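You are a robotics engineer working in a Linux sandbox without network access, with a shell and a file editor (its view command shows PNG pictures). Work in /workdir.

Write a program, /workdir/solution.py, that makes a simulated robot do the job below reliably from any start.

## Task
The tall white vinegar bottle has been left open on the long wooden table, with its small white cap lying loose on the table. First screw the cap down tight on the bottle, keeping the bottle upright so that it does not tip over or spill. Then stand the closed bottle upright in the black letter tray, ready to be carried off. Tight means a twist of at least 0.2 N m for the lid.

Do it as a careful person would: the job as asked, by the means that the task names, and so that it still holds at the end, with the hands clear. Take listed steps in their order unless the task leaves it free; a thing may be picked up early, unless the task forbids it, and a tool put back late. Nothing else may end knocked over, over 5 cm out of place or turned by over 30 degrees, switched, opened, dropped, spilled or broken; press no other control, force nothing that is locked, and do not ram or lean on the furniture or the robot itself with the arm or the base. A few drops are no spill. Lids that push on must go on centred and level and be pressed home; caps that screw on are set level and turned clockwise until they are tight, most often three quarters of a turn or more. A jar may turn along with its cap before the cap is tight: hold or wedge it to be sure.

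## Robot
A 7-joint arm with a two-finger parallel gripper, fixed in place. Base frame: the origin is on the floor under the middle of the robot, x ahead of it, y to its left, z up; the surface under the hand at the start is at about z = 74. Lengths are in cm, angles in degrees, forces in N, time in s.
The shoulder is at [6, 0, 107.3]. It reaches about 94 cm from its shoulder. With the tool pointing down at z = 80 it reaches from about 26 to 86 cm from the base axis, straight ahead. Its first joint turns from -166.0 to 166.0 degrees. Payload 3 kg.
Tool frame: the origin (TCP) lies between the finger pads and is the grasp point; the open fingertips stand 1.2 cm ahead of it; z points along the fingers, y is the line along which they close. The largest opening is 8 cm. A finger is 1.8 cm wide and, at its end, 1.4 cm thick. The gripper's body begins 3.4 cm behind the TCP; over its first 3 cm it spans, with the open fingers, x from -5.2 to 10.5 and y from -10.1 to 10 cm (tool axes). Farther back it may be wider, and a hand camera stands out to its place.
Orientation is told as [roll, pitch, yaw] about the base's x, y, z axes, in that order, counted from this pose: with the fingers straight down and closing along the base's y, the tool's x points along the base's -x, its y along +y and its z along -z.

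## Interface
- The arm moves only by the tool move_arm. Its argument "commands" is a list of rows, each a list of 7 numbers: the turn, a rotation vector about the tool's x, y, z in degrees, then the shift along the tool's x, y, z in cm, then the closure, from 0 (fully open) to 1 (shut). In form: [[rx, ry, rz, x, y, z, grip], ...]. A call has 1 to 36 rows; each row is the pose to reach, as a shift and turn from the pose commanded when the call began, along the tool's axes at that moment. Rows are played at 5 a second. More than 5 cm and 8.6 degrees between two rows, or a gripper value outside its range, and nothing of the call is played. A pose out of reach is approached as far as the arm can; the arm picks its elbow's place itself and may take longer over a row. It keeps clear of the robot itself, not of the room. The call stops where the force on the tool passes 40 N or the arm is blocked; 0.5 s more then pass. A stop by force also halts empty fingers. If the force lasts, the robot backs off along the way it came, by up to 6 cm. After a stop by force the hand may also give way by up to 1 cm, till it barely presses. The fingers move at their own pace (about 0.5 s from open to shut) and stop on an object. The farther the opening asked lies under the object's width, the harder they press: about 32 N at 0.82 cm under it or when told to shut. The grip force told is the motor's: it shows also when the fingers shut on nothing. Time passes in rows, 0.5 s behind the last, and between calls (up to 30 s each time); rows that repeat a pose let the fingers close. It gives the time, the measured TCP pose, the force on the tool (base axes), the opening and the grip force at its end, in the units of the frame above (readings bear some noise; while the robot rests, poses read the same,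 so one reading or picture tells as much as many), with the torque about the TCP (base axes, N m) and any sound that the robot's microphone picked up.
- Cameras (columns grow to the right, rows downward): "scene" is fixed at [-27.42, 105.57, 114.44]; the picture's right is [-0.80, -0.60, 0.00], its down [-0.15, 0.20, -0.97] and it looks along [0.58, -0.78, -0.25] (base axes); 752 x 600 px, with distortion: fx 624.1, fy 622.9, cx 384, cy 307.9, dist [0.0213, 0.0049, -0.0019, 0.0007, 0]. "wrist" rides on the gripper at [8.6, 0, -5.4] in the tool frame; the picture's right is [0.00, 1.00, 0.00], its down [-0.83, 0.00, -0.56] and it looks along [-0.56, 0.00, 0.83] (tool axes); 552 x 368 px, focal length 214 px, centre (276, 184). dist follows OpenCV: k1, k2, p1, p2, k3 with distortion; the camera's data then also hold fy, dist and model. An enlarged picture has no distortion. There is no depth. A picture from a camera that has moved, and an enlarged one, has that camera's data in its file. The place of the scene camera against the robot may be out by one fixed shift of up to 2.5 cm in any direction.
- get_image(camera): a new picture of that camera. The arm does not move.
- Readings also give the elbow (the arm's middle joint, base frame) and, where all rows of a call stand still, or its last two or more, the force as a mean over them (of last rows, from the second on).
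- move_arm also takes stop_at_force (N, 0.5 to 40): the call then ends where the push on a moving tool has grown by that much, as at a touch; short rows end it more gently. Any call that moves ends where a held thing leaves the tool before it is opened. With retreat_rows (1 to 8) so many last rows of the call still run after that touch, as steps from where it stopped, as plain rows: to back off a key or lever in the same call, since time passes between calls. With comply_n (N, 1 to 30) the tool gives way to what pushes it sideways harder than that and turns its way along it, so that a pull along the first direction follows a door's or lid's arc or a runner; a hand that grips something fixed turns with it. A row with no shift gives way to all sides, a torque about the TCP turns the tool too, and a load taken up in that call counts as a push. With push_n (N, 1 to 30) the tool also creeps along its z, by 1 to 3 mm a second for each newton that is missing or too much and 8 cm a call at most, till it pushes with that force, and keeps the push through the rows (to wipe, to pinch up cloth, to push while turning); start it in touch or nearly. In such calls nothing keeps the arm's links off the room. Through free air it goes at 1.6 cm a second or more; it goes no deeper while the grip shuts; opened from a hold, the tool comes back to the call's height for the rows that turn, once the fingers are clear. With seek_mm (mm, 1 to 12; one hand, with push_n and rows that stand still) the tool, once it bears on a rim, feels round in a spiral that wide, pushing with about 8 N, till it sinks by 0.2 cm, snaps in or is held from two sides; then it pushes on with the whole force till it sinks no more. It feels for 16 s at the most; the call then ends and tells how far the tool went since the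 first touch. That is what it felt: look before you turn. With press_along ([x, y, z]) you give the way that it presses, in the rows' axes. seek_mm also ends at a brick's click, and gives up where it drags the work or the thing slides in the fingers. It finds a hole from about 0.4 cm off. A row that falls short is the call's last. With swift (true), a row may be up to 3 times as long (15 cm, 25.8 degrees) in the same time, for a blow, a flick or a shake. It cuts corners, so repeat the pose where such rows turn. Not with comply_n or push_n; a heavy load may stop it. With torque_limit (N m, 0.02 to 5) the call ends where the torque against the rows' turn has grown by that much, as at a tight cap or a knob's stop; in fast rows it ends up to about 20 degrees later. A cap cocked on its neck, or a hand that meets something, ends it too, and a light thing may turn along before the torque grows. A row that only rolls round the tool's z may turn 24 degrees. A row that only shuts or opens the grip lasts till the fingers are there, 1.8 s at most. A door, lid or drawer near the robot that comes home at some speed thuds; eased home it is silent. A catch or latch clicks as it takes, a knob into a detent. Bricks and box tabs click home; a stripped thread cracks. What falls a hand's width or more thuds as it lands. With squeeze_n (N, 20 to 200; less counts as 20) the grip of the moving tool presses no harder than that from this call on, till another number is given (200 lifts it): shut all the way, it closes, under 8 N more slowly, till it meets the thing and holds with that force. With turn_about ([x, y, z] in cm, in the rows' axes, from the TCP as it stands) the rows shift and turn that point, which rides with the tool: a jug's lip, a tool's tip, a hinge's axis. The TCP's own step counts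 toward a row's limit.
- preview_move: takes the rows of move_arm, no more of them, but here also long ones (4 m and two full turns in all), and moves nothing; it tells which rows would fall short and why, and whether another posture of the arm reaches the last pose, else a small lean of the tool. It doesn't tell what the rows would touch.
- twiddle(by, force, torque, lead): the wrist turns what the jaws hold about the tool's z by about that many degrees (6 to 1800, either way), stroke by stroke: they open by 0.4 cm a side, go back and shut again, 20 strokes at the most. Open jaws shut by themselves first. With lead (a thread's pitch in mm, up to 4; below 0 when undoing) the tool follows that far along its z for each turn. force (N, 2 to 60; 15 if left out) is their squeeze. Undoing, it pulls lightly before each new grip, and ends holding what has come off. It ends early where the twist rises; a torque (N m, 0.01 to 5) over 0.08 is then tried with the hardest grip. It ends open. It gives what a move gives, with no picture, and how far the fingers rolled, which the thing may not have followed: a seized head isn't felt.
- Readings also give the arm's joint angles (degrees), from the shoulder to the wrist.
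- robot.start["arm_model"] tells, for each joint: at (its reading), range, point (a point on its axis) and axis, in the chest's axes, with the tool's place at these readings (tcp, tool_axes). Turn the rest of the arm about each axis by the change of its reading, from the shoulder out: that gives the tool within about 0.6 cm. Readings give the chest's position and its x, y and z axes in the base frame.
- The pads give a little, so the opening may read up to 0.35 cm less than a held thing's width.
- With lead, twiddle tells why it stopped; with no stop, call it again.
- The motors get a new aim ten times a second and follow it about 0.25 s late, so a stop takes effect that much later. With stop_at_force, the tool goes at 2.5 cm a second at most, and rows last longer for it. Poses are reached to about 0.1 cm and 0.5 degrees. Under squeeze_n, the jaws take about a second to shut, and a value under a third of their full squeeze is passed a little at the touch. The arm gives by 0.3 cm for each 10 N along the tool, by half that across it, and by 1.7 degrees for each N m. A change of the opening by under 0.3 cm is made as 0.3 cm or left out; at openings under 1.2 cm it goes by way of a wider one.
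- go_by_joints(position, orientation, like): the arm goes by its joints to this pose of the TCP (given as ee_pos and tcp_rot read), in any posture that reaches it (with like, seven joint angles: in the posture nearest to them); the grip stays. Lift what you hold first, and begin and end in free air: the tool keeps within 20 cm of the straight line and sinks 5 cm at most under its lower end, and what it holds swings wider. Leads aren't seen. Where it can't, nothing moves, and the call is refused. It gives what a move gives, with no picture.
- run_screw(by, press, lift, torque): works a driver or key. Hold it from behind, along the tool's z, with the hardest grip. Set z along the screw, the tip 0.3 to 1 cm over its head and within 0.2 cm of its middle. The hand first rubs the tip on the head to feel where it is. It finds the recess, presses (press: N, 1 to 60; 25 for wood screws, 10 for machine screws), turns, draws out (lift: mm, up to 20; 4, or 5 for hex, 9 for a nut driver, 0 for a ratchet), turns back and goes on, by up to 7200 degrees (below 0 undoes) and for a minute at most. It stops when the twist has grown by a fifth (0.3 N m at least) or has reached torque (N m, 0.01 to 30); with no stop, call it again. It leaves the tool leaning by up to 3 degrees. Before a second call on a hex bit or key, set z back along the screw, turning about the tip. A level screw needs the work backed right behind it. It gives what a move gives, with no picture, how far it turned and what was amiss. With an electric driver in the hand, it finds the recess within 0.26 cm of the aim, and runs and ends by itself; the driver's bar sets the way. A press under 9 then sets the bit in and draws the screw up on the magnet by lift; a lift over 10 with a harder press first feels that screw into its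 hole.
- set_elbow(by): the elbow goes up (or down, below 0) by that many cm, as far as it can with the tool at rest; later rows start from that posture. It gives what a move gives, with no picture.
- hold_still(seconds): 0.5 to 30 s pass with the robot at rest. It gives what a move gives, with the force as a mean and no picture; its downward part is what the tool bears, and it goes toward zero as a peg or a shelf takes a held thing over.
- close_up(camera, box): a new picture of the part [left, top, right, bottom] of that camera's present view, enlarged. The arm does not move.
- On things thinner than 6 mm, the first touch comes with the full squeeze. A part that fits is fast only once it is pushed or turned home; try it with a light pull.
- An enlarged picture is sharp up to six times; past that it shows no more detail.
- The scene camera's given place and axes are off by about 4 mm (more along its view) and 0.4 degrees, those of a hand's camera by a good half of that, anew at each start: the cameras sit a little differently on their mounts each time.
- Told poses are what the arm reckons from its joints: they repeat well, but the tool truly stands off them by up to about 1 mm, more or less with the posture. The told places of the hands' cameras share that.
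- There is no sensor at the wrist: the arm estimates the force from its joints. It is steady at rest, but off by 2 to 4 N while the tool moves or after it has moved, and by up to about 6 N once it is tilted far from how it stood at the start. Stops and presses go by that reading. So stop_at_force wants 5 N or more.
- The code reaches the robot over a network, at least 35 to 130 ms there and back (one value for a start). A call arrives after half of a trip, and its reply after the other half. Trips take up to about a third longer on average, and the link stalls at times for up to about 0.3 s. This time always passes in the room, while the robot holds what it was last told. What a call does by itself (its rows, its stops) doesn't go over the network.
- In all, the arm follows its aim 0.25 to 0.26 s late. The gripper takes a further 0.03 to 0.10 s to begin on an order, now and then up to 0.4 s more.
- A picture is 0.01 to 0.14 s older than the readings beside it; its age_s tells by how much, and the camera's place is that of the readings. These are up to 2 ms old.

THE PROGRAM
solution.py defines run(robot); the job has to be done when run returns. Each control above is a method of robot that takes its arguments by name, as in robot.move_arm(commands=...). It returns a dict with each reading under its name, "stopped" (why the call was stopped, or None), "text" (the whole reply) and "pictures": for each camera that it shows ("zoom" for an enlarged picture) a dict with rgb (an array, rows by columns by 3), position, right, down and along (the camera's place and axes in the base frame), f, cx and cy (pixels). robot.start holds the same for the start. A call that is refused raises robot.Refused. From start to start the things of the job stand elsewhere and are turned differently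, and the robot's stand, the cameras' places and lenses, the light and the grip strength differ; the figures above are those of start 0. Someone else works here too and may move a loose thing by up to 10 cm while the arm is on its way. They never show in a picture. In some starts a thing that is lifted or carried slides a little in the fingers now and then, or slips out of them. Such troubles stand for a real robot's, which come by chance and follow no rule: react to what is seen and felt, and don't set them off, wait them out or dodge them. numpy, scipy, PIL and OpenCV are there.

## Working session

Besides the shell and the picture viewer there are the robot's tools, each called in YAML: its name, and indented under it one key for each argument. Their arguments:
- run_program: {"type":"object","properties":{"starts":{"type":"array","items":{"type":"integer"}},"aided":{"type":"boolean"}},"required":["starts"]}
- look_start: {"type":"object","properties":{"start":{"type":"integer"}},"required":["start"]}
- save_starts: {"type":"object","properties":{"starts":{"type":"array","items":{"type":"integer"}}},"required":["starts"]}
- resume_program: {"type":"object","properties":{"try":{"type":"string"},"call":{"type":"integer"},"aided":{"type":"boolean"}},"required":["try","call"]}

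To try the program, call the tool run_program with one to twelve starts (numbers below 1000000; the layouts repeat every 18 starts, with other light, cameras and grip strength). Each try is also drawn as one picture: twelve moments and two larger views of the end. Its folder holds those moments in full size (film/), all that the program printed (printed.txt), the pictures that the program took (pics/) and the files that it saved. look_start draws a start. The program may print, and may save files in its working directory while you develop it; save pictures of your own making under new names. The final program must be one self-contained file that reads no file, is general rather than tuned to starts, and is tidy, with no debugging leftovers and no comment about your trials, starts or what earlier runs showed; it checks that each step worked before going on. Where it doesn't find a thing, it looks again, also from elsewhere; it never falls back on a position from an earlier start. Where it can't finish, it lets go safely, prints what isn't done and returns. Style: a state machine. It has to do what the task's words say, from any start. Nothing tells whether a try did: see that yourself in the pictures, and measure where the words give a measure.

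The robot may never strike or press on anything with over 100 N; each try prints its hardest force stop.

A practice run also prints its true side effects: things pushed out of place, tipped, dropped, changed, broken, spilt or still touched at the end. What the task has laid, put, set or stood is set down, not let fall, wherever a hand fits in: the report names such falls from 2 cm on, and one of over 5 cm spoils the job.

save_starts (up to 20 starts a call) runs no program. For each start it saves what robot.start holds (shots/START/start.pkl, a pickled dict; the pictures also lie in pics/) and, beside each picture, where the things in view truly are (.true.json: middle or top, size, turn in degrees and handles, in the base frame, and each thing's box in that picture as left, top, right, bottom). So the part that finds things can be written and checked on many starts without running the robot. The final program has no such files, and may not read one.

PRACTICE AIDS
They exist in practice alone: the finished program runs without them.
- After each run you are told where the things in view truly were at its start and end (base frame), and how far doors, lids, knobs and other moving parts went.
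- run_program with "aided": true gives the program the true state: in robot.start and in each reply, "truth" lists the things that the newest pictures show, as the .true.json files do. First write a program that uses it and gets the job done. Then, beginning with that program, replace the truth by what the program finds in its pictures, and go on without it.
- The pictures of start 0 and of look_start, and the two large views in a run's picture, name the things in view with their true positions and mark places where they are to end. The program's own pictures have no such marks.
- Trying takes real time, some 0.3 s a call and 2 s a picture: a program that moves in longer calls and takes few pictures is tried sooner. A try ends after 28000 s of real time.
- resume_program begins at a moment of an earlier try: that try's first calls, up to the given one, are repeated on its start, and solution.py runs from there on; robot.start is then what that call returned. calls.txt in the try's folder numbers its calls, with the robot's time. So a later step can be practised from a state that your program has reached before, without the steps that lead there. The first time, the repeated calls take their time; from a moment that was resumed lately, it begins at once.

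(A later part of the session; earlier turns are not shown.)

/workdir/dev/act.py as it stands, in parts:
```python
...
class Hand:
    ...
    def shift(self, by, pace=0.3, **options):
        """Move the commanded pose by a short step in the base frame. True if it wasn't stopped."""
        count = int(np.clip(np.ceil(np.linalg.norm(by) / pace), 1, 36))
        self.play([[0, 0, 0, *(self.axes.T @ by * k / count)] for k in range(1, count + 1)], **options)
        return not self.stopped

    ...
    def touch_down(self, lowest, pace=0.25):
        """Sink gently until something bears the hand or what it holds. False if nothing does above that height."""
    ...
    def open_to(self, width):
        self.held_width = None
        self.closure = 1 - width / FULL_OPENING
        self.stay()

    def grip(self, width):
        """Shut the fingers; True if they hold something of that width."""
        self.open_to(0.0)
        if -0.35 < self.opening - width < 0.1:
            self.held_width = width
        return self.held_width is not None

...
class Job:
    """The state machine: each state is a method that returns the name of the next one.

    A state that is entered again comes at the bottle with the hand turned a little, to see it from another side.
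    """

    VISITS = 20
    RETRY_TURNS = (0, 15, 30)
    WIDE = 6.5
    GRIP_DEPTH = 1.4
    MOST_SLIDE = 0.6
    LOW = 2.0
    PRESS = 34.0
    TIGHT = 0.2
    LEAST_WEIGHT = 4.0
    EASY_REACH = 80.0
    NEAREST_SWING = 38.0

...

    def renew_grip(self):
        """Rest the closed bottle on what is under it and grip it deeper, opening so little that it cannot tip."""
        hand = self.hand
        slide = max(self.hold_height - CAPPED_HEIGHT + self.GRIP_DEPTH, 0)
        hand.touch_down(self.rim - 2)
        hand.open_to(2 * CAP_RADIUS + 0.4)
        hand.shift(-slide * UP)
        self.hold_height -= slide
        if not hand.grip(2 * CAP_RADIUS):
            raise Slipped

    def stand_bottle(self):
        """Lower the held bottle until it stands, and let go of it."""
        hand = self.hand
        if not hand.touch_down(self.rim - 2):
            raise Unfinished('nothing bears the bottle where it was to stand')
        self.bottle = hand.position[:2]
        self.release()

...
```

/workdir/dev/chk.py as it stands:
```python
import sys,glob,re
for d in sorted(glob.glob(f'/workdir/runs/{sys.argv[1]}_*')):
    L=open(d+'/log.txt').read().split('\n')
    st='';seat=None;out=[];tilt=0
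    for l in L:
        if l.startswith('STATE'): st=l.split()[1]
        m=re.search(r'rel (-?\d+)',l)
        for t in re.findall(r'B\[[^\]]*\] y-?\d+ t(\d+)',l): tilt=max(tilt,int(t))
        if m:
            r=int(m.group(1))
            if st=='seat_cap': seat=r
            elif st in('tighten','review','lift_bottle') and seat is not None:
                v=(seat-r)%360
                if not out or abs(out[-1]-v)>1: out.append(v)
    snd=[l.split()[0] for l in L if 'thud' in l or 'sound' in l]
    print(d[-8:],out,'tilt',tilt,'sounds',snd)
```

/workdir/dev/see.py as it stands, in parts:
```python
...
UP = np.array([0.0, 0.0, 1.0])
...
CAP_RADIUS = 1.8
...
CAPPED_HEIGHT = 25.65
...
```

```bash
cd /workdir && for s in 72 9 16; do echo == $s; grep -B7 -A6 "lift_weighs False" runs/030_start$s/log.txt | sed 's/stopped in row/STOP/; s/the force on the tool changed by as much as was asked.*/force/; s/ T\[.*//; s/Mz=[^ ]* //; s/q7=[^ ]*//; s/{.stop_at_force.: [67]}//' | cut -c1-150; done; echo; grep -h -B3 "HELP lift_weighs True" runs/030_*/log.txt | grep "n=3 " | awk '{print $5,$6,$7,$8,$9,$10,$11,$12,$13,$15,$16}' | head -0; for d in runs/030_* runs/029_*; do awk '/STATE lift_bottle/{f=1} f&&/g=[2-4][0-9]\./{print FILENAME,$0; f=0}' $d/log.txt | sed 's/log.txt.*p=/ /; s/Mz.* o=/o=/'; done
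```

```text
== 72
  121 close_up  B[1.6, 44.1, 86.6] y-100 t0 L[1.6, 44.1, 98.9] y-144 t0
  HELP hover_over_top True
  122 t=201.4 n=3  p=[1.55, 44.25, 100.91] r=[-0.2, -20.0, 110.9] F=[-1.2, 0.6, 0.2] o=6.48 g=0.0  
  123 t=203.2 n=6  p=[1.56, 44.23, 98.09] r=[0.3, -19.8, 110.8] F=[-0.8, 1.4, 0.7] o=6.48 g=0.0  
  124 t=204.6 n=3  p=[1.59, 44.2, 98.35] r=[0.2, -20.0, 110.8] F=[-0.8, -0.4, 4.1] o=3.63 g=22.3  
  125 t=206.5 n=7  p=[1.61, 44.23, 99.79] r=[0.2, -20.1, 110.8] F=[-0.7, 0.5, -1.0] o=3.47 g=23.1  
  126 t=207.7 n=3  p=[1.6, 44.27, 99.89] r=[0.1, -20.1, 110.8] F=[-0.5, 0.4, -1.2] o=3.47 g=22.8  
  HELP lift_weighs False
  END lift_bottle -> set_down bottle [ 1.58 44.24] cap [43.16 17.66] tray [14.37 64.95 44.76] table 73.83
STATE set_down
  127 t=209.3 n=12  p=[1.54, 44.25, 99.66] r=[0.0, -20.3, 111.0] F=[-2.1, 1.3, 1.5] o=3.47 g=23.0  STOP 5: force
  128 t=210.5 n=11  p=[1.59, 44.23, 99.68] r=[-0.1, -20.3, 111.0] F=[-2.9, 2.0, 1.4] o=3.47 g=23.2  STOP 3: force
  129 t=211.9 n=3  p=[1.57, 44.24, 99.68] r=[0.3, -20.1, 110.8] F=[-2.0, 1.3, 1.9] o=6.45 g=0.1  
  130 t=214.9 n=12  p=[1.62, 44.21, 103.21] r=[0.3, -20.0, 110.8] F=[-0.1, 2.0, -0.7] o=6.45 g=0.1  
== 9
  145 close_up  B[18.0, 33.5, 86.6] y-69 t0 L[18.0, 33.5, 98.8] y-154 t0
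  HELP hover_over_top True
  146 t=232.3 n=3  p=[17.98, 33.33, 101.27] r=[-0.2, -19.8, 70.7] F=[-1.0, -1.6, -1.3] o=6.54 g=0.1  
  147 t=234.1 n=6  p=[17.96, 33.36, 98.4] r=[-0.2, -19.7, 70.7] F=[-2.1, -1.7, -1.3] o=6.54 g=0.0  
  148 t=235.5 n=3  p=[17.96, 33.35, 98.42] r=[0.1, -19.8, 70.6] F=[-0.9, 0.1, 0.1] o=3.54 g=41.0  
  149 t=238.1 n=7  p=[17.94, 33.36, 100.75] r=[0.1, -20.2, 70.6] F=[0.5, -1.0, 2.1] o=3.4 g=40.7  
  150 t=239.3 n=3  p=[17.93, 33.35, 100.75] r=[0.1, -20.2, 70.6] F=[0.5, -1.0, 1.9] o=3.4 g=40.8  
  HELP lift_weighs False
  END lift_bottle -> set_down bottle [17.94 33.37] cap [36.53 25.59] tray [16.67 73.75 45.  ] table 74.18
STATE set_down
  151 t=240.5 n=14  p=[17.92, 33.32, 100.75] r=[0.2, -19.9, 70.6] F=[-0.3, -1.6, -4.1] o=3.4 g=40.8  STOP 3: force
  152 t=241.9 n=3  p=[18.0, 33.38, 100.73] r=[0.2, -19.9, 70.6] F=[-0.6, -0.4, -0.1] o=6.49 g=0.1  
  153 t=244.9 n=12  p=[17.98, 33.37, 104.25] r=[0.2, -19.9, 70.6] F=[-0.7, -0.3, -0.6] o=6.49 g=0.0  
  END set_down -> review bottle [17.92 33.32] cap [36.53 25.59] tray [16.67 73.75 45.  ] table 74.18
== 16
  127 close_up  B[14.7, 64.4, 87.0] y9 t0 L[14.7, 64.4, 99.3] y-147 t0
  HELP hover_over_top True
  128 t=208.6 n=3  p=[14.69, 64.32, 101.4] r=[-0.1, -20.0, 97.1] F=[-1.7, 1.5, -0.1] o=6.53 g=0.0  
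  129 t=210.3 n=6  p=[14.71, 64.32, 98.51] r=[-0.1, -20.0, 97.0] F=[0.2, -0.4, 3.4] o=6.53 g=0.1  
  130 t=211.7 n=3  p=[14.77, 64.3, 98.72] r=[0.0, -20.2, 97.0] F=[-0.4, -1.2, 3.8] o=3.55 g=29.0  
  131 t=213.8 n=7  p=[14.85, 64.4, 101.0] r=[-0.2, -20.5, 97.0] F=[-0.2, -0.7, 2.8] o=3.45 g=25.8  
  132 t=214.9 n=3  p=[14.82, 64.4, 101.0] r=[-0.2, -20.7, 97.0] F=[0.5, -0.7, 2.3] o=3.42 g=28.3  
  HELP lift_weighs False
  END lift_bottle -> set_down bottle [14.72 64.31] cap [46.67 28.27] tray [18.88 75.99 44.45] table 73.93
STATE set_down
  133 t=216.2 n=16  p=[14.81, 64.42, 101.0] r=[-0.3, -20.6, 97.0] F=[0.8, 0.7, -2.3] o=3.42 g=29.1  STOP 3: force
  134 t=217.5 n=3  p=[14.71, 64.39, 101.0] r=[0.0, -19.9, 96.9] F=[1.6, 0.7, -1.0] o=6.53 g=0.1  
  135 t=220.6 n=12  p=[14.72, 64.34, 104.52] r=[0.0, -19.9, 96.9] F=[-1.5, -0.9, -2.7] o=6.53 g=0.1  
  END set_down -> review bottle [14.81 64.42] cap [46.67 28.27] tray [18.88 75.99 44.45] table 73.93

runs/030_start1/ [26.07, 35.69, 98.31] r=[0.3, -20.1, 60.5] F=[1.4, -0.6, 2.1] o=3.56 g=31.8 q7=3.8 
runs/030_start12/ [26.25, 44.78, 98.25] r=[0.2, -20.0, 65.8] F=[0.2, -1.2, 2.7] o=3.56 g=34.0 q7=-3.2 
runs/030_start13/ [17.41, 38.14, 98.29] r=[0.3, -19.9, 73.4] F=[-0.6, -2.4, 4.0] o=3.51 g=38.9 q7=-0.1 
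runs/030_start13/ [14.39, 62.63, 98.72] r=[0.2, -20.1, 97.1] F=[-1.0, 2.7, 4.9] o=3.48 g=39.8 q7=-26.9 
runs/030_start13/ [14.41, 64.72, 98.7] r=[-0.2, -20.1, 112.7] F=[0.0, -0.1, 4.9] o=3.51 g=39.5 q7=-47.1 
runs/030_start16/ [24.76, 34.22, 98.37] r=[-0.2, -20.1, 61.2] F=[-0.7, -1.6, 4.9] o=3.55 g=28.6 q7=4.7 
runs/030_start16/ [14.77, 64.3, 98.72] r=[0.0, -20.2, 97.0] F=[-0.4, -1.2, 3.8] o=3.55 g=29.0 q7=-29.2 
runs/030_start16/ [15.13, 64.39, 98.72] r=[0.0, -20.2, 112.0] F=[-0.4, -2.6, 3.5] o=3.5 g=29.0 q7=-50.5 
runs/030_start3/ [27.7, 30.78, 98.43] r=[0.0, -20.2, 54.7] F=[0.4, -0.8, 3.8] o=3.49 g=35.5 q7=3.2 
runs/030_start3/ [29.29, 66.09, 98.72] r=[0.1, -20.1, 85.4] F=[-0.1, 2.5, 0.2] o=3.55 g=35.7 q7=-26.2 
runs/030_start7/ [70.8, 9.67, 98.36] r=[-0.4, -20.0, 8.7] F=[-0.5, 1.3, 1.5] o=3.48 g=42.4 q7=-5.2 
runs/030_start7/ [23.62, 58.71, 98.29] r=[0.0, -19.9, 87.9] F=[-0.9, -1.7, 0.3] o=3.53 g=41.8 q7=-19.8 
runs/030_start72/ [12.39, 34.36, 98.35] r=[-0.4, -20.2, 79.8] F=[-1.1, 0.6, 6.8] o=3.63 g=22.6 q7=-20.1 
runs/030_start72/ [1.59, 44.2, 98.35] r=[0.2, -20.0, 110.8] F=[-0.8, -0.4, 4.1] o=3.63 g=22.3 q7=-37.0 
runs/030_start72/ [1.32, 44.39, 98.31] r=[0.2, -20.4, 125.8] F=[-1.1, -0.8, 4.0] o=3.6 g=23.0 q7=-54.2 
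runs/030_start72/ [8.48, 52.75, 98.68] r=[0.4, -20.2, 87.1] F=[-1.5, -0.8, 3.6] o=3.6 g=22.5 q7=-1.6 
runs/030_start9/ [17.96, 33.35, 98.42] r=[0.1, -19.8, 70.6] F=[-0.9, 0.1, 0.1] o=3.54 g=41.0 q7=1.5 
runs/030_start9/ [18.63, 33.46, 98.51] r=[0.1, -20.0, 84.6] F=[-1.9, -1.4, -0.5] o=3.55 g=41.4 q7=-29.4 
runs/030_start9/ [15.15, 40.13, 98.5] r=[0.4, -20.1, 106.9] F=[-0.1, 0.1, -0.3] o=3.54 g=41.0 q7=-54.8 
runs/030_start9/ [13.86, 44.22, 98.46] r=[0.1, -20.0, 79.9] F=[-0.4, 0.9, 0.2] o=3.55 g=41.4 q7=-0.9 
runs/030_start9/ [3.78, 52.27, 98.48] r=[0.0, -20.4, 107.5] F=[-2.7, -1.2, -1.7] o=3.55 g=40.9 q7=-28.0 
runs/029_start63/ [18.03, 33.31, 98.6] r=[0.2, -20.1, 69.9] F=[1.5, -2.5, -0.6] o=3.55 g=20.7 q7=2.0 
runs/029_start64/ [70.45, 7.63, 98.57] r=[0.2, -20.1, 6.6] F=[0.8, 1.1, -1.7] o=3.53 g=41.2 q7=-5.8 
runs/029_start65/ [28.15, 29.71, 98.55] r=[-0.1, -20.1, 53.7] F=[-0.9, 1.3, 0.2] o=3.54 g=35.6 q7=-12.2 
runs/029_start66/ [26.38, 44.87, 98.64] r=[-0.5, -20.0, 65.7] F=[1.2, 0.1, 0.5] o=3.53 g=41.1 q7=1.5 
runs/029_start67/ [16.9, 38.11, 98.5] r=[-0.3, -19.8, 74.4] F=[1.2, 0.5, -0.8] o=3.57 g=41.3 q7=-7.9 
runs/029_start68/ [29.51, 32.51, 98.56] r=[0.2, -20.3, 54.0] F=[-0.8, 2.2, 2.6] o=3.55 g=40.9 q7=-8.4 
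runs/029_start68/ [26.65, 33.37, 98.62] r=[-0.2, -19.5, 73.8] F=[0.3, 1.2, 0.5] o=3.48 g=40.9 q7=-29.9 
runs/029_start69/ [40.92, 40.82, 98.76] r=[-0.3, -20.0, 49.6] F=[1.1, 0.3, 3.3] o=3.54 g=31.7 q7=-0.1 
runs/029_start69/ [36.46, 43.03, 98.74] r=[0.0, -20.0, 69.8] F=[0.8, -2.0, 0.3] o=3.56 g=31.9 q7=-28.5 
runs/029_start70/ [25.05, 34.29, 98.31] r=[-0.1, -19.9, 61.1] F=[1.0, 1.7, 1.9] o=3.54 g=29.5 q7=1.9 
runs/029_start71/ [30.14, 33.16, 98.54] r=[0.0, -20.0, 54.1] F=[0.4, 0.2, 0.7] o=3.53 g=23.0 q7=7.4 
runs/029_start72/ [12.39, 34.32, 98.49] r=[-0.1, -20.0, 79.4] F=[-0.3, 0.7, 6.1] o=3.5 g=23.2 q7=-19.5 
runs/029_start72/ [12.19, 34.19, 98.45] r=[0.0, -19.8, 95.1] F=[-0.7, -0.2, 0.8] o=3.56 g=22.7 q7=-38.0 
runs/029_start72/ [12.33, 34.21, 98.52] r=[-0.3, -20.2, 109.9] F=[0.2, -0.3, 2.8] o=3.53 g=23.2 q7=-55.2 
runs/029_start73/ [24.52, 40.76, 98.55] r=[-0.4, -20.2, 65.9] F=[-2.0, 1.2, 0.3] o=3.54 g=25.7 q7=4.6 
runs/029_start74/ [28.72, 38.36, 98.48] r=[-0.2, -20.2, 59.3] F=[-1.5, -1.3, 1.2] o=3.53 g=30.7 q7=3.3 
runs/029_start74/ [28.93, 37.32, 98.51] r=[-0.5, -20.2, 73.9] F=[-1.0, -2.0, 1.4] o=3.53 g=31.1 q7=-22.2 
```

```bash
cd /workdir/dev && python3 - <<'E'
s=open('act.py').read()
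s=s.replace("GRIP_DEPTH = 1.4","GRIP_DEPTH = 1.2")
old=s[s.index("    def renew_grip(self):"):s.index("    def stand_bottle(self):")]
new='''    def renew_grip(self):
        """Rest the closed bottle and feel down to its shoulder, with the fingers so little open that it cannot tip."""
        hand = self.hand
        hand.touch_down(self.rim - 2)
        hand.open_to(2 * CAP_RADIUS + 0.4)
        hand.touch_down(hand.position[2] - 3)
        hand.shift(0.6 * UP)
        self.hold_height = CAPPED_HEIGHT - self.GRIP_DEPTH
        if not hand.grip(2 * CAP_RADIUS):
            raise Slipped

'''
s=s.replace(old,new)
open('act.py','w').write(s)
s=open('inject2.py').read()
import re
s=re.sub(r"CASE = .*","CASE = {0: (-19, -15), 3: (-19, -15), 12: (-19.2, -15), 7: (-19.5, -15), 9: (-18.5, -14.7), 13: (-18.7, -14.5), 16: (-14.5,), 1: (-19, -14.5)}",s)
open('inject2.py','w').write(s)
E
cat see.py act.py harness.py inject2.py > ../solution.py
```

```text
(no output)
```

run_program:
  starts: [0,3,12,7,13,16]
  aided: true

```text
start 0: the program ran to its end; ended at 326 s after 207 calls; force stops 0; side effects: none; picture: runs/033_start0/film.png
truly, at the start (base frame, cm): white vinegar bottle middle [12.3, 34.1, 86.6], turned -58.0 degrees; outgoing tray middle [14.3, 64.5, 77.0], turned -45.0 degrees; lid middle [43.1, 17.7, 74.8], turned -45.0 degrees; contract middle [55.3, 27.0, 74.2], turned 43.0 degrees
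truly, at the end (base frame, cm): white vinegar bottle middle [14.2, 64.7, 87.0], turned -146.0 degrees; outgoing tray middle [14.3, 64.5, 77.0], turned -45.0 degrees; lid middle [14.2, 64.7, 99.3], turned 164.0 degrees
0 (-19, -15)
CAP lift_bottle set_down review lift_bottle set_down review PUT lift_bottle carry set_down recover review PUT [0.22]

start 3: the program ran to its end; ended at 243 s after 153 calls; force stops 0; side effects: none; picture: runs/033_start3/film.png
truly, at the start (base frame, cm): white vinegar bottle middle [27.6, 30.5, 86.6], turned -51.0 degrees; outgoing tray middle [33.8, 77.3, 77.0], turned -51.0 degrees
truly, at the end (base frame, cm): white vinegar bottle middle [32.2, 74.6, 87.0], turned -138.0 degrees; outgoing tray middle [33.8, 77.3, 77.0], turned -51.0 degrees; lid middle [32.2, 74.6, 99.2], turned 149.0 degrees
truly, parts that move: label printer power button slides from 0 (shut) to 2 (open) mm: -0 at the start, -0 to -0 on the way, -0 at the end
3 (-19, -15)
CAP PUT [0.26]

start 12: the program ran to its end; ended at 242 s after 156 calls; force stops 1, the hardest at 40 N; side effects: none; picture: runs/033_start12/film.png
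truly, at the start (base frame, cm): white vinegar bottle middle [26.4, 44.8, 86.6], turned 28.0 degrees; outgoing tray middle [22.0, 84.0, 77.0], turned -45.0 degrees; lid middle [46.7, 28.3, 74.8], turned -45.0 degrees
truly, at the end (base frame, cm): white vinegar bottle middle [21.6, 78.8, 87.0], turned -28.0 degrees; outgoing tray middle [22.0, 84.0, 77.0], turned -45.0 degrees; lid middle [21.6, 78.8, 99.2], turned -180.0 degrees
12 (-19.2, -15)
CAP lift_bottle carry recover review PUT [0.28]

start 7: the program ran to its end; ended at 340 s after 193 calls; force stops 0; side effects: vinegar tipped; picture: runs/033_start7/film.png
truly, at the start (base frame, cm): white vinegar bottle middle [68.4, 27.7, 86.6], turned -64.0 degrees; outgoing tray middle [36.0, 79.2, 77.0], turned -45.0 degrees
truly, at the end (base frame, cm): white vinegar bottle middle [30.9, 81.2, 78.4], turned 142.0 degrees; outgoing tray middle [36.0, 79.2, 77.0], turned -45.0 degrees
7 (-19.5, -15)
Stopping: cannot see the bottle.
Not done: the bottle is not known to stand in the tray.
make_room find_cap CAP lift_bottle carry recover review lift_bottle carry recover review let_go [0.28]

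start 13: the program ran to its end; ended at 289 s after 181 calls; force stops 0; side effects: none; picture: runs/033_start13/film.png
truly, at the start (base frame, cm): white vinegar bottle middle [17.0, 37.8, 86.6], turned -177.0 degrees; outgoing tray middle [17.7, 75.0, 77.0], turned -45.0 degrees; lid middle [43.1, 24.7, 74.8], turned -45.0 degrees
truly, at the end (base frame, cm): white vinegar bottle middle [18.1, 75.3, 87.0], turned 84.0 degrees; outgoing tray middle [17.8, 75.0, 77.0], turned -45.0 degrees; lid middle [18.1, 75.3, 99.2], turned 146.0 degrees
13 (-18.7, -14.5)
CAP PUT PUT [0.27]

start 16: the program ran to its end; ended at 443 s after 293 calls; force stops 0; side effects: none; picture: runs/033_start16/film.png
truly, at the start (base frame, cm): white vinegar bottle middle [24.7, 34.3, 86.6], turned 29.0 degrees; outgoing tray middle [19.0, 76.2, 77.0], turned -45.0 degrees; lid middle [46.7, 28.3, 74.8], turned -45.0 degrees
truly, at the end (base frame, cm): white vinegar bottle middle [19.4, 77.1, 87.0], turned 80.0 degrees; outgoing tray middle [18.9, 76.2, 77.0], turned -45.0 degrees; lid middle [19.4, 77.1, 99.3], turned -76.0 degrees
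16 (-14.5,)
pick_cap seat_cap run_down tighten tighten review PUT lift_bottle set_down review tighten review lift_bottle set_down review PUT [0.18 0.23 0.23]
```

```bash
cd /workdir; python3 dev/chk.py 033; python3 dev/ev.py 033; F='s/stopped in row/STOP/; s/the force on the tool changed by as much as was asked.*/force/; s/ T\[.*//; s/Mz=[^ ]* //; s/q7=[^ ]*//; s/{.stop_at_force.: [67]}//'; for s in 0 16; do echo == $s; awk '/STATE lift_bottle/{f=1} /END lift_bottle/{f=0; print} f' runs/033_start$s/log.txt | grep -v "o=6\.\|hover\|close_up" | sed "$F" | cut -c1-130; done
```

```text
3_start0 [246, 270] tilt 3 sounds []
_start12 [246, 270] tilt 1 sounds []
_start13 [246, 270] tilt 3 sounds []
_start16 [246, 270] tilt 1 sounds []
3_start3 [244, 270] tilt 2 sounds []
3_start7 [247, 270] tilt 90 sounds ['169']
033_start0 lift:slide1.20(2cm,3s) lift:slide1.25(2cm,3s) lift:OUT(3cm,7s) lift:ok(15cm,14s)
033_start13 lift:OUT(3cm,5s)
033_start16 lift:OUT(5cm,6s) lift:ok(2cm,6s) lift:slide2.20(2cm,4s)
3 clean of 6
== 0
STATE lift_bottle
  95 t=161.4 n=3  p=[12.51, 34.18, 98.41] r=[0.0, -19.8, 79.9] F=[-1.9, -2.1, 3.2] o=3.56 g=32.3  
  96 t=163.4 n=7  p=[12.53, 34.2, 100.5] r=[0.2, -19.9, 79.8] F=[1.6, 0.5, -7.4] o=3.49 g=33.0  
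  97 t=164.6 n=3  p=[12.54, 34.2, 100.45] r=[0.2, -19.8, 79.8] F=[1.2, -0.7, -8.0] o=3.49 g=32.3  
  HELP lift_weighs True
  98 get_image  B[12.6, 34.0, 87.6] y-161 t0 L[12.5, 34.1, 99.8] y148 t0
  HELP carries_well False slide 1.20
  END lift_bottle -> set_down bottle [12.47 34.2 ] cap [43.13 17.65] tray [13.01 65.69 45.67] table 73.95
STATE lift_bottle
  113 t=187.7 n=3  p=[12.53, 33.8, 98.47] r=[0.0, -19.7, 94.2] F=[0.2, -1.2, 5.4] o=3.49 g=31.9  
  114 t=189.7 n=7  p=[12.49, 33.73, 100.33] r=[0.0, -19.8, 94.3] F=[0.0, -2.4, -7.0] o=3.46 g=32.1  
  115 t=191.0 n=3  p=[12.5, 33.74, 100.37] r=[0.0, -19.8, 94.2] F=[0.1, -1.9, -7.6] o=3.46 g=31.7  
  HELP lift_weighs True
  116 get_image  B[12.4, 33.7, 87.5] y-161 t0 L[12.5, 33.7, 99.7] y148 t0
  HELP carries_well False slide 1.25
  END lift_bottle -> set_down bottle [12.51 33.68] cap [43.13 17.65] tray [14.14 64.62 43.84] table 73.95
STATE lift_bottle
  128 t=210.6 n=3  p=[12.54, 33.27, 98.42] r=[-0.3, -20.1, 109.4] F=[-0.5, -0.5, 2.5] o=3.56 g=32.1  
  129 t=212.6 n=7  p=[12.54, 33.34, 100.42] r=[-0.3, -20.0, 109.4] F=[0.1, -0.9, -8.2] o=3.56 g=32.0  
  130 t=213.8 n=3  p=[12.52, 33.33, 100.4] r=[-0.3, -20.0, 109.4] F=[0.1, -1.2, -8.2] o=3.56 g=31.9  
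  HELP lift_weighs True
  131 get_image  B[12.5, 33.5, 88.6] y-161 t0 L[12.5, 33.5, 100.8] y149 t0
  HELP carries_well True slide 0.05
  END lift_bottle -> carry bottle [12.55 33.28] cap [43.13 17.65] tray [14.1  64.48 44.42] table 73.95
STATE lift_bottle
  147 t=236.2 n=3  p=[12.53, 33.53, 98.43] r=[0.2, -20.1, 79.7] F=[0.0, -1.2, 2.9] o=3.56 g=32.3  
  148 t=238.3 n=7  p=[12.51, 33.52, 100.37] r=[0.2, -20.1, 79.7] F=[-0.1, -0.1, -8.4] o=3.56 g=32.4  
  149 t=239.5 n=3  p=[12.5, 33.52, 100.35] r=[0.2, -20.1, 79.7] F=[-0.1, -0.1, -8.5] o=3.56 g=31.8  
  HELP lift_weighs True
  150 get_image  B[12.5, 33.5, 88.6] y172 t0 L[12.5, 33.5, 100.8] y121 t0
  HELP carries_well True slide 0.10
  END lift_bottle -> carry bottle [12.47 33.54] cap [43.13 17.65] tray [13.13 65.51 45.98] table 73.95
STATE lift_bottle
  195 t=304.4 n=3  p=[10.21, 54.08, 98.8] r=[0.4, -19.8, 100.6] F=[1.1, -1.0, 4.4] o=3.53 g=32.1  
  196 t=306.5 n=7  p=[10.19, 54.12, 100.72] r=[0.4, -19.8, 100.7] F=[1.3, -1.7, -7.9] o=3.53 g=32.5  
  197 t=307.7 n=3  p=[10.19, 54.12, 100.7] r=[0.4, -19.8, 100.7] F=[1.4, -1.7, -7.8] o=3.53 g=31.2  
  HELP lift_weighs True
  198 get_image  B[10.2, 54.3, 89.0] y-128 t0 L[10.1, 54.3, 101.2] y-178 t0
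  HELP carries_well True slide 0.00
  END lift_bottle -> carry bottle [10.23 54.08] cap [43.13 17.65] tray [14.01 64.46 44.81] table 73.95
== 16
STATE lift_bottle
  159 t=239.0 n=3  p=[25.13, 34.86, 98.33] r=[-0.2, -20.0, 61.4] F=[-2.1, -0.5, 2.1] o=3.6 g=29.4  
  160 t=240.9 n=7  p=[25.18, 34.88, 100.27] r=[0.0, -19.9, 61.4] F=[-0.7, -1.5, -9.2] o=3.55 g=29.0  
  161 t=242.1 n=3  p=[25.19, 34.87, 100.29] r=[0.0, -19.9, 61.4] F=[-0.8, -1.1, -9.0] o=3.55 g=28.7  
  HELP lift_weighs True
  162 get_image  B[25.1, 35.0, 88.5] y174 t1 L[25.2, 34.9, 100.7] y18 t1
  HELP carries_well True slide 0.10
  END lift_bottle -> carry bottle [25.13 34.87] cap [46.53 28.22] tray [18.99 76.09 44.15] table 73.79
STATE lift_bottle
  179 t=268.1 n=3  p=[22.8, 37.6, 98.34] r=[0.2, -20.3, 81.2] F=[-1.3, -3.1, 3.0] o=3.55 g=28.4  
  180 t=270.6 n=7  p=[22.84, 37.65, 100.19] r=[0.0, -20.2, 81.1] F=[-0.8, -0.1, 1.1] o=3.48 g=28.5  
  181 t=271.7 n=3  p=[22.84, 37.65, 100.19] r=[0.0, -20.2, 81.2] F=[-0.7, -0.3, 1.1] o=3.48 g=29.5  
  HELP lift_weighs False
  END lift_bottle -> set_down bottle [22.84 37.65] cap [46.53 28.22] tray [18.89 76.17 44.47] table 73.79
STATE lift_bottle
  240 t=357.6 n=3  p=[23.75, 38.01, 98.43] r=[0.0, -20.0, 95.3] F=[-4.9, 0.4, 2.4] o=3.55 g=28.6  
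  241 t=360.1 n=7  p=[23.71, 37.97, 100.37] r=[0.0, -20.0, 95.4] F=[-1.4, 1.1, -2.9] o=3.45 g=29.1  
  242 t=361.2 n=3  p=[23.7, 37.97, 100.38] r=[0.2, -20.0, 95.3] F=[-1.2, 1.1, -3.8] o=3.45 g=28.7  
  HELP lift_weighs True
  243 get_image  B[23.4, 37.7, 86.7] y65 t1 L[23.7, 37.6, 98.9] y-91 t1
  HELP carries_well False slide 2.20
  END lift_bottle -> set_down bottle [23.7  38.02] cap [46.53 28.22] tray [18.96 76.11 44.06] table 73.79
STATE lift_bottle
  257 t=384.7 n=3  p=[22.97, 37.41, 98.37] r=[-0.2, -20.0, 65.4] F=[-1.1, -1.7, 2.4] o=3.5 g=28.6  
  258 t=386.6 n=7  p=[22.94, 37.51, 100.27] r=[-0.3, -19.9, 65.4] F=[-1.7, -1.1, -10.2] o=3.48 g=28.9  
  259 t=387.8 n=3  p=[22.94, 37.5, 100.25] r=[-0.3, -19.9, 65.4] F=[-1.8, -1.2, -10.2] o=3.48 g=28.5  
  HELP lift_weighs True
  260 get_image  B[23.1, 37.8, 88.5] y65 t0 L[23.1, 37.7, 100.7] y-91 t0
  HELP carries_well True slide 0.05
  END lift_bottle -> carry bottle [22.98 37.43] cap [46.53 28.22] tray [19.   76.05 44.11] table 73.79
```

```bash
cd /workdir && F='s/stopped in row/STOP/; s/the force on the tool changed by as much as was asked.*/force/; s/ T\[.*//; s/Mz=[^ ]* //; s/q7=[^ ]*//; s/{.stop_at_force.: [67]}//; s/ r=\[[^]]*\]//'; for s in 7 3 13; do echo == $s; grep -B1 -A15 INJECT runs/033_start$s/log.txt | grep -v "overlook\|END" | sed "$F" | cut -c1-120; done
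```

```text
== 7
  132 get_image  B[26.7, 61.1, 89.3] y-58 t0 L[26.7, 61.1, 101.5] y-149 t0
INJECT
  133 t=245.8 n=5  p=[27.39, 61.67, 101.38] F=[2.0, 0.3, 3.0] o=0.0 g=26.7  
  134 t=246.6 n=1  p=[27.39, 61.67, 101.38] F=[2.2, 0.2, 3.1] o=0.0 g=26.8  
STATE recover
  135 t=248.2 n=3  p=[27.32, 61.71, 101.28] F=[-3.3, -0.1, 1.2] o=6.53 g=0.3  
  136 t=251.2 n=12  p=[27.36, 61.7, 104.7] F=[0.3, 0.1, -2.2] o=6.53 g=0.0  
STATE review
  137 t=254.9 n=16  p=[24.7, 54.02, 123.92] F=[0.1, 0.2, -2.2] o=6.53 g=0.1  
  138 get_image  B[23.8, 58.1, 86.6] y-55 t0 L[23.8, 58.1, 98.8] y-146 t0
STATE lift_bottle
  139 t=258.3 n=10  p=[23.72, 58.06, 105.58] F=[-0.1, -1.4, 1.0] o=6.53 g=0.0  
  140 close_up  B[23.8, 58.1, 86.6] y-55 t0 L[23.8, 58.1, 98.8] y-146 t0
  HELP hover_over_top True
--
  157 get_image  B[29.8, 64.3, 89.3] y-9 t0 L[29.8, 64.3, 101.5] y-99 t0
INJECT
  158 t=282.8 n=5  p=[30.5, 64.78, 101.11] F=[-0.9, -1.0, 1.3] o=3.43 g=43.0  
  159 t=283.7 n=1  p=[30.5, 64.76, 101.11] F=[-0.3, 0.2, 2.6] o=3.43 g=42.9  
  160 get_image  B[30.2, 66.0, 88.2] y-8 t3 L[29.9, 65.4, 100.4] y-98 t3
  HELP carries_well False slide 0.80
  161 t=285.1 n=16  p=[30.55, 64.78, 101.11] F=[0.0, 0.8, 0.5] o=3.43 g=42.7  STOP 4: force
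  162 t=286.3 n=3  p=[30.51, 64.76, 101.11] F=[1.5, -0.6, 0.7] o=4.06 g=0.2  
  163 t=289.2 n=12  p=[30.67, 64.82, 99.22] F=[0.9, 0.2, 6.1] o=3.74 g=30.4  STOP 11: force
  164 t=290.4 n=5  p=[30.56, 64.81, 98.98] F=[1.4, 0.1, 2.5] o=3.98 g=1.0  STOP 3: force
  165 t=291.6 n=4  p=[30.58, 64.84, 98.84] F=[1.0, -2.0, 1.5] o=4.03 g=1.7  STOP 3: force
  166 t=292.6 n=2  p=[30.5, 64.79, 99.4] F=[0.1, 1.2, -0.2] o=3.98 g=0.8  
  167 t=294.0 n=3  p=[30.65, 64.9, 99.7] F=[0.1, 1.1, 3.7] o=3.12 g=42.9  
STATE recover
  168 t=296.2 n=3  p=[30.69, 64.92, 99.76] F=[0.7, 0.3, -0.6] o=6.53 g=1.1  
  169 t=299.2 n=12  p=[30.49, 64.9, 102.9] F=[-0.1, -0.2, -0.3] o=6.5 g=0.0   heard: thud
== 3
  117 get_image  B[22.8, 60.6, 89.4] y-82 t0 L[22.7, 60.7, 101.6] y-155 t1
INJECT
  118 t=195.7 n=5  p=[23.57, 61.08, 101.33] F=[-1.2, -1.2, 1.1] o=3.46 g=36.2  
  119 t=196.4 n=1  p=[23.57, 61.08, 101.33] F=[-1.2, -1.8, 1.1] o=3.46 g=35.8  
  120 get_image  B[23.6, 60.3, 88.5] y-79 t2 L[24.0, 60.6, 100.7] y-152 t2
  HELP carries_well False slide 1.45
  121 t=197.8 n=16  p=[23.57, 61.09, 101.33] F=[-2.0, -2.4, 1.1] o=3.46 g=35.6  STOP 3: force
  122 t=199.1 n=3  p=[23.56, 61.09, 101.33] F=[-1.2, -1.9, 0.5] o=3.98 g=0.5  
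  123 t=200.8 n=12  p=[23.46, 61.03, 100.33] F=[-0.1, 1.2, 1.9] o=3.98 g=0.9  STOP 6: force
  124 t=201.9 n=8  p=[23.48, 61.09, 100.26] F=[-1.9, -0.7, 2.0] o=3.98 g=1.1  STOP 3: force
  125 t=202.9 n=2  p=[23.5, 61.08, 100.96] F=[-0.3, -0.5, -1.1] o=3.98 g=0.1  
  126 t=204.2 n=3  p=[23.53, 61.07, 100.94] F=[-1.2, -0.5, -0.2] o=3.52 g=35.0  
  HELP renew_grip None
  127 t=205.4 n=3  p=[23.53, 61.09, 100.94] F=[0.0, 0.4, -5.8] o=3.52 g=36.0  
  128 t=207.4 n=5  p=[25.93, 63.02, 101.41] F=[-1.2, 0.4, -9.4] o=3.52 g=35.7  
  129 get_image  B[26.3, 62.4, 88.9] y-79 t1 L[26.4, 62.4, 101.1] y-152 t1
INJECT
  130 t=209.3 n=5  p=[26.67, 63.61, 101.47] F=[-1.5, 0.8, 2.7] o=3.45 g=35.9  
  131 t=210.1 n=1  p=[26.66, 63.6, 101.47] F=[-3.1, 1.1, 3.7] o=3.45 g=36.2  
  132 get_image  B[26.8, 62.8, 88.4] y-79 t2 L[27.1, 63.0, 100.6] y-152 t2
  HELP carries_well False slide 1.75
  133 t=211.4 n=17  p=[26.67, 63.6, 101.47] F=[-3.8, 0.0, 1.3] o=3.45 g=36.0  STOP 4: force
  134 t=213.2 n=3  p=[26.69, 63.61, 101.48] F=[-0.5, 0.7, 0.3] o=3.96 g=0.1  
  135 t=215.6 n=12  p=[26.65, 63.57, 99.73] F=[-1.0, 0.3, 0.1] o=3.96 g=0.1  STOP 9: force
  136 t=216.9 n=5  p=[26.67, 63.63, 99.52] F=[1.5, 0.1, 1.2] o=4.01 g=1.9  STOP 4: force
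  137 t=218.2 n=5  p=[26.72, 63.66, 99.5] F=[-0.2, 1.4, 2.7] o=4.01 g=2.3  STOP 3: force
  138 t=219.1 n=2  p=[26.69, 63.52, 100.06] F=[-0.4, 1.1, -1.9] o=3.96 g=0.2  
  139 t=220.5 n=3  p=[26.66, 63.53, 100.12] F=[-1.7, -1.1, 2.4] o=3.49 g=36.0  
  HELP renew_grip None
  140 t=221.6 n=3  p=[26.66, 63.48, 101.24] F=[-1.4, 0.8, -8.8] o=3.48 g=35.2  
  141 t=223.7 n=5  p=[29.1, 65.62, 101.09] F=[-1.1, -1.2, -8.7] o=3.48 g=36.5  
  142 get_image  B[29.6, 64.9, 89.4] y-80 t0 L[29.6, 65.0, 101.6] y-153 t0
== 13
  145 get_image  B[8.5, 57.6, 89.3] y132 t0 L[8.6, 57.6, 101.5] y-166 t0
INJECT
  146 t=238.6 n=5  p=[9.33, 58.07, 101.0] F=[0.4, 0.1, -1.4] o=3.45 g=40.0  
  147 t=239.4 n=1  p=[9.33, 58.07, 101.0] F=[0.2, 0.2, -1.5] o=3.45 g=39.9  
  148 get_image  B[8.2, 58.5, 88.5] y130 t2 L[8.6, 58.8, 100.7] y-168 t2
  HELP carries_well False slide 0.50
  149 t=240.8 n=16  p=[9.35, 58.1, 101.0] F=[0.2, -0.5, -0.9] o=3.45 g=39.6  STOP 3: force
  150 t=242.1 n=3  p=[9.31, 58.07, 100.99] F=[-0.2, -0.3, -1.0] o=4.05 g=0.3  
  151 t=244.1 n=12  p=[9.33, 58.01, 99.85] F=[-1.2, -1.3, -0.8] o=4.05 g=0.8  STOP 7: force
  152 t=245.6 n=8  p=[9.3, 57.97, 99.36] F=[-0.7, -0.6, -1.7] o=4.05 g=0.4  STOP 4: force
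  153 t=246.8 n=6  p=[9.37, 58.05, 99.28] F=[0.0, -0.2, -2.1] o=4.05 g=0.5  STOP 3: force
  154 t=247.8 n=2  p=[9.33, 58.03, 99.88] F=[-0.6, -1.6, -2.8] o=4.05 g=0.1  
  155 t=249.3 n=3  p=[9.32, 58.02, 99.91] F=[-0.8, -2.0, -1.4] o=3.39 g=40.5  
  HELP renew_grip None
  156 t=250.5 n=3  p=[9.36, 58.08, 100.88] F=[-1.0, 0.2, -9.8] o=3.36 g=40.3  
  157 t=252.7 n=5  p=[11.68, 60.42, 101.01] F=[-1.2, -0.4, -9.5] o=3.36 g=40.1  
  158 get_image  B[10.8, 61.2, 89.5] y129 t0 L[10.8, 61.3, 101.7] y-169 t0
INJECT
  159 t=254.8 n=5  p=[12.38, 61.06, 101.02] F=[0.6, 0.4, 1.0] o=3.48 g=40.0  
  160 t=255.6 n=1  p=[12.38, 61.05, 101.02] F=[0.6, 0.4, 1.1] o=3.48 g=39.9  
  161 get_image  B[11.7, 61.5, 88.4] y134 t1 L[11.7, 61.7, 100.6] y-164 t1
  HELP carries_well False slide 0.70
  162 t=257.1 n=16  p=[12.38, 61.02, 101.06] F=[-1.1, 2.0, 0.0] o=3.48 g=39.7  STOP 3: force
  163 t=258.6 n=3  p=[12.31, 61.09, 101.06] F=[-0.5, 2.0, -0.7] o=3.99 g=0.4  
  164 t=261.0 n=12  p=[12.42, 61.01, 99.35] F=[-0.7, 1.2, -0.6] o=3.99 g=0.3  STOP 9: force
  165 t=262.5 n=6  p=[12.44, 61.08, 99.28] F=[-0.3, -0.4, -0.7] o=4.02 g=2.5  STOP 4: force
  166 t=263.5 n=2  p=[12.3, 61.06, 99.87] F=[-0.8, 1.0, -2.7] o=3.99 g=0.6  
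  167 t=264.9 n=3  p=[12.31, 61.05, 99.91] F=[-0.9, 0.5, -0.8] o=3.51 g=40.4  
  HELP renew_grip None
  168 t=266.2 n=3  p=[12.29, 61.06, 100.99] F=[-2.0, 2.2, -9.0] o=3.51 g=40.0  
  169 t=268.1 n=4  p=[14.18, 62.89, 100.81] F=[-0.9, 0.0, -10.1] o=3.51 g=40.4  
  170 get_image  B[13.8, 63.4, 89.3] y136 t1 L[13.7, 63.4, 101.5] y-161 t1
  HELP carries_well True slide -0.30
```

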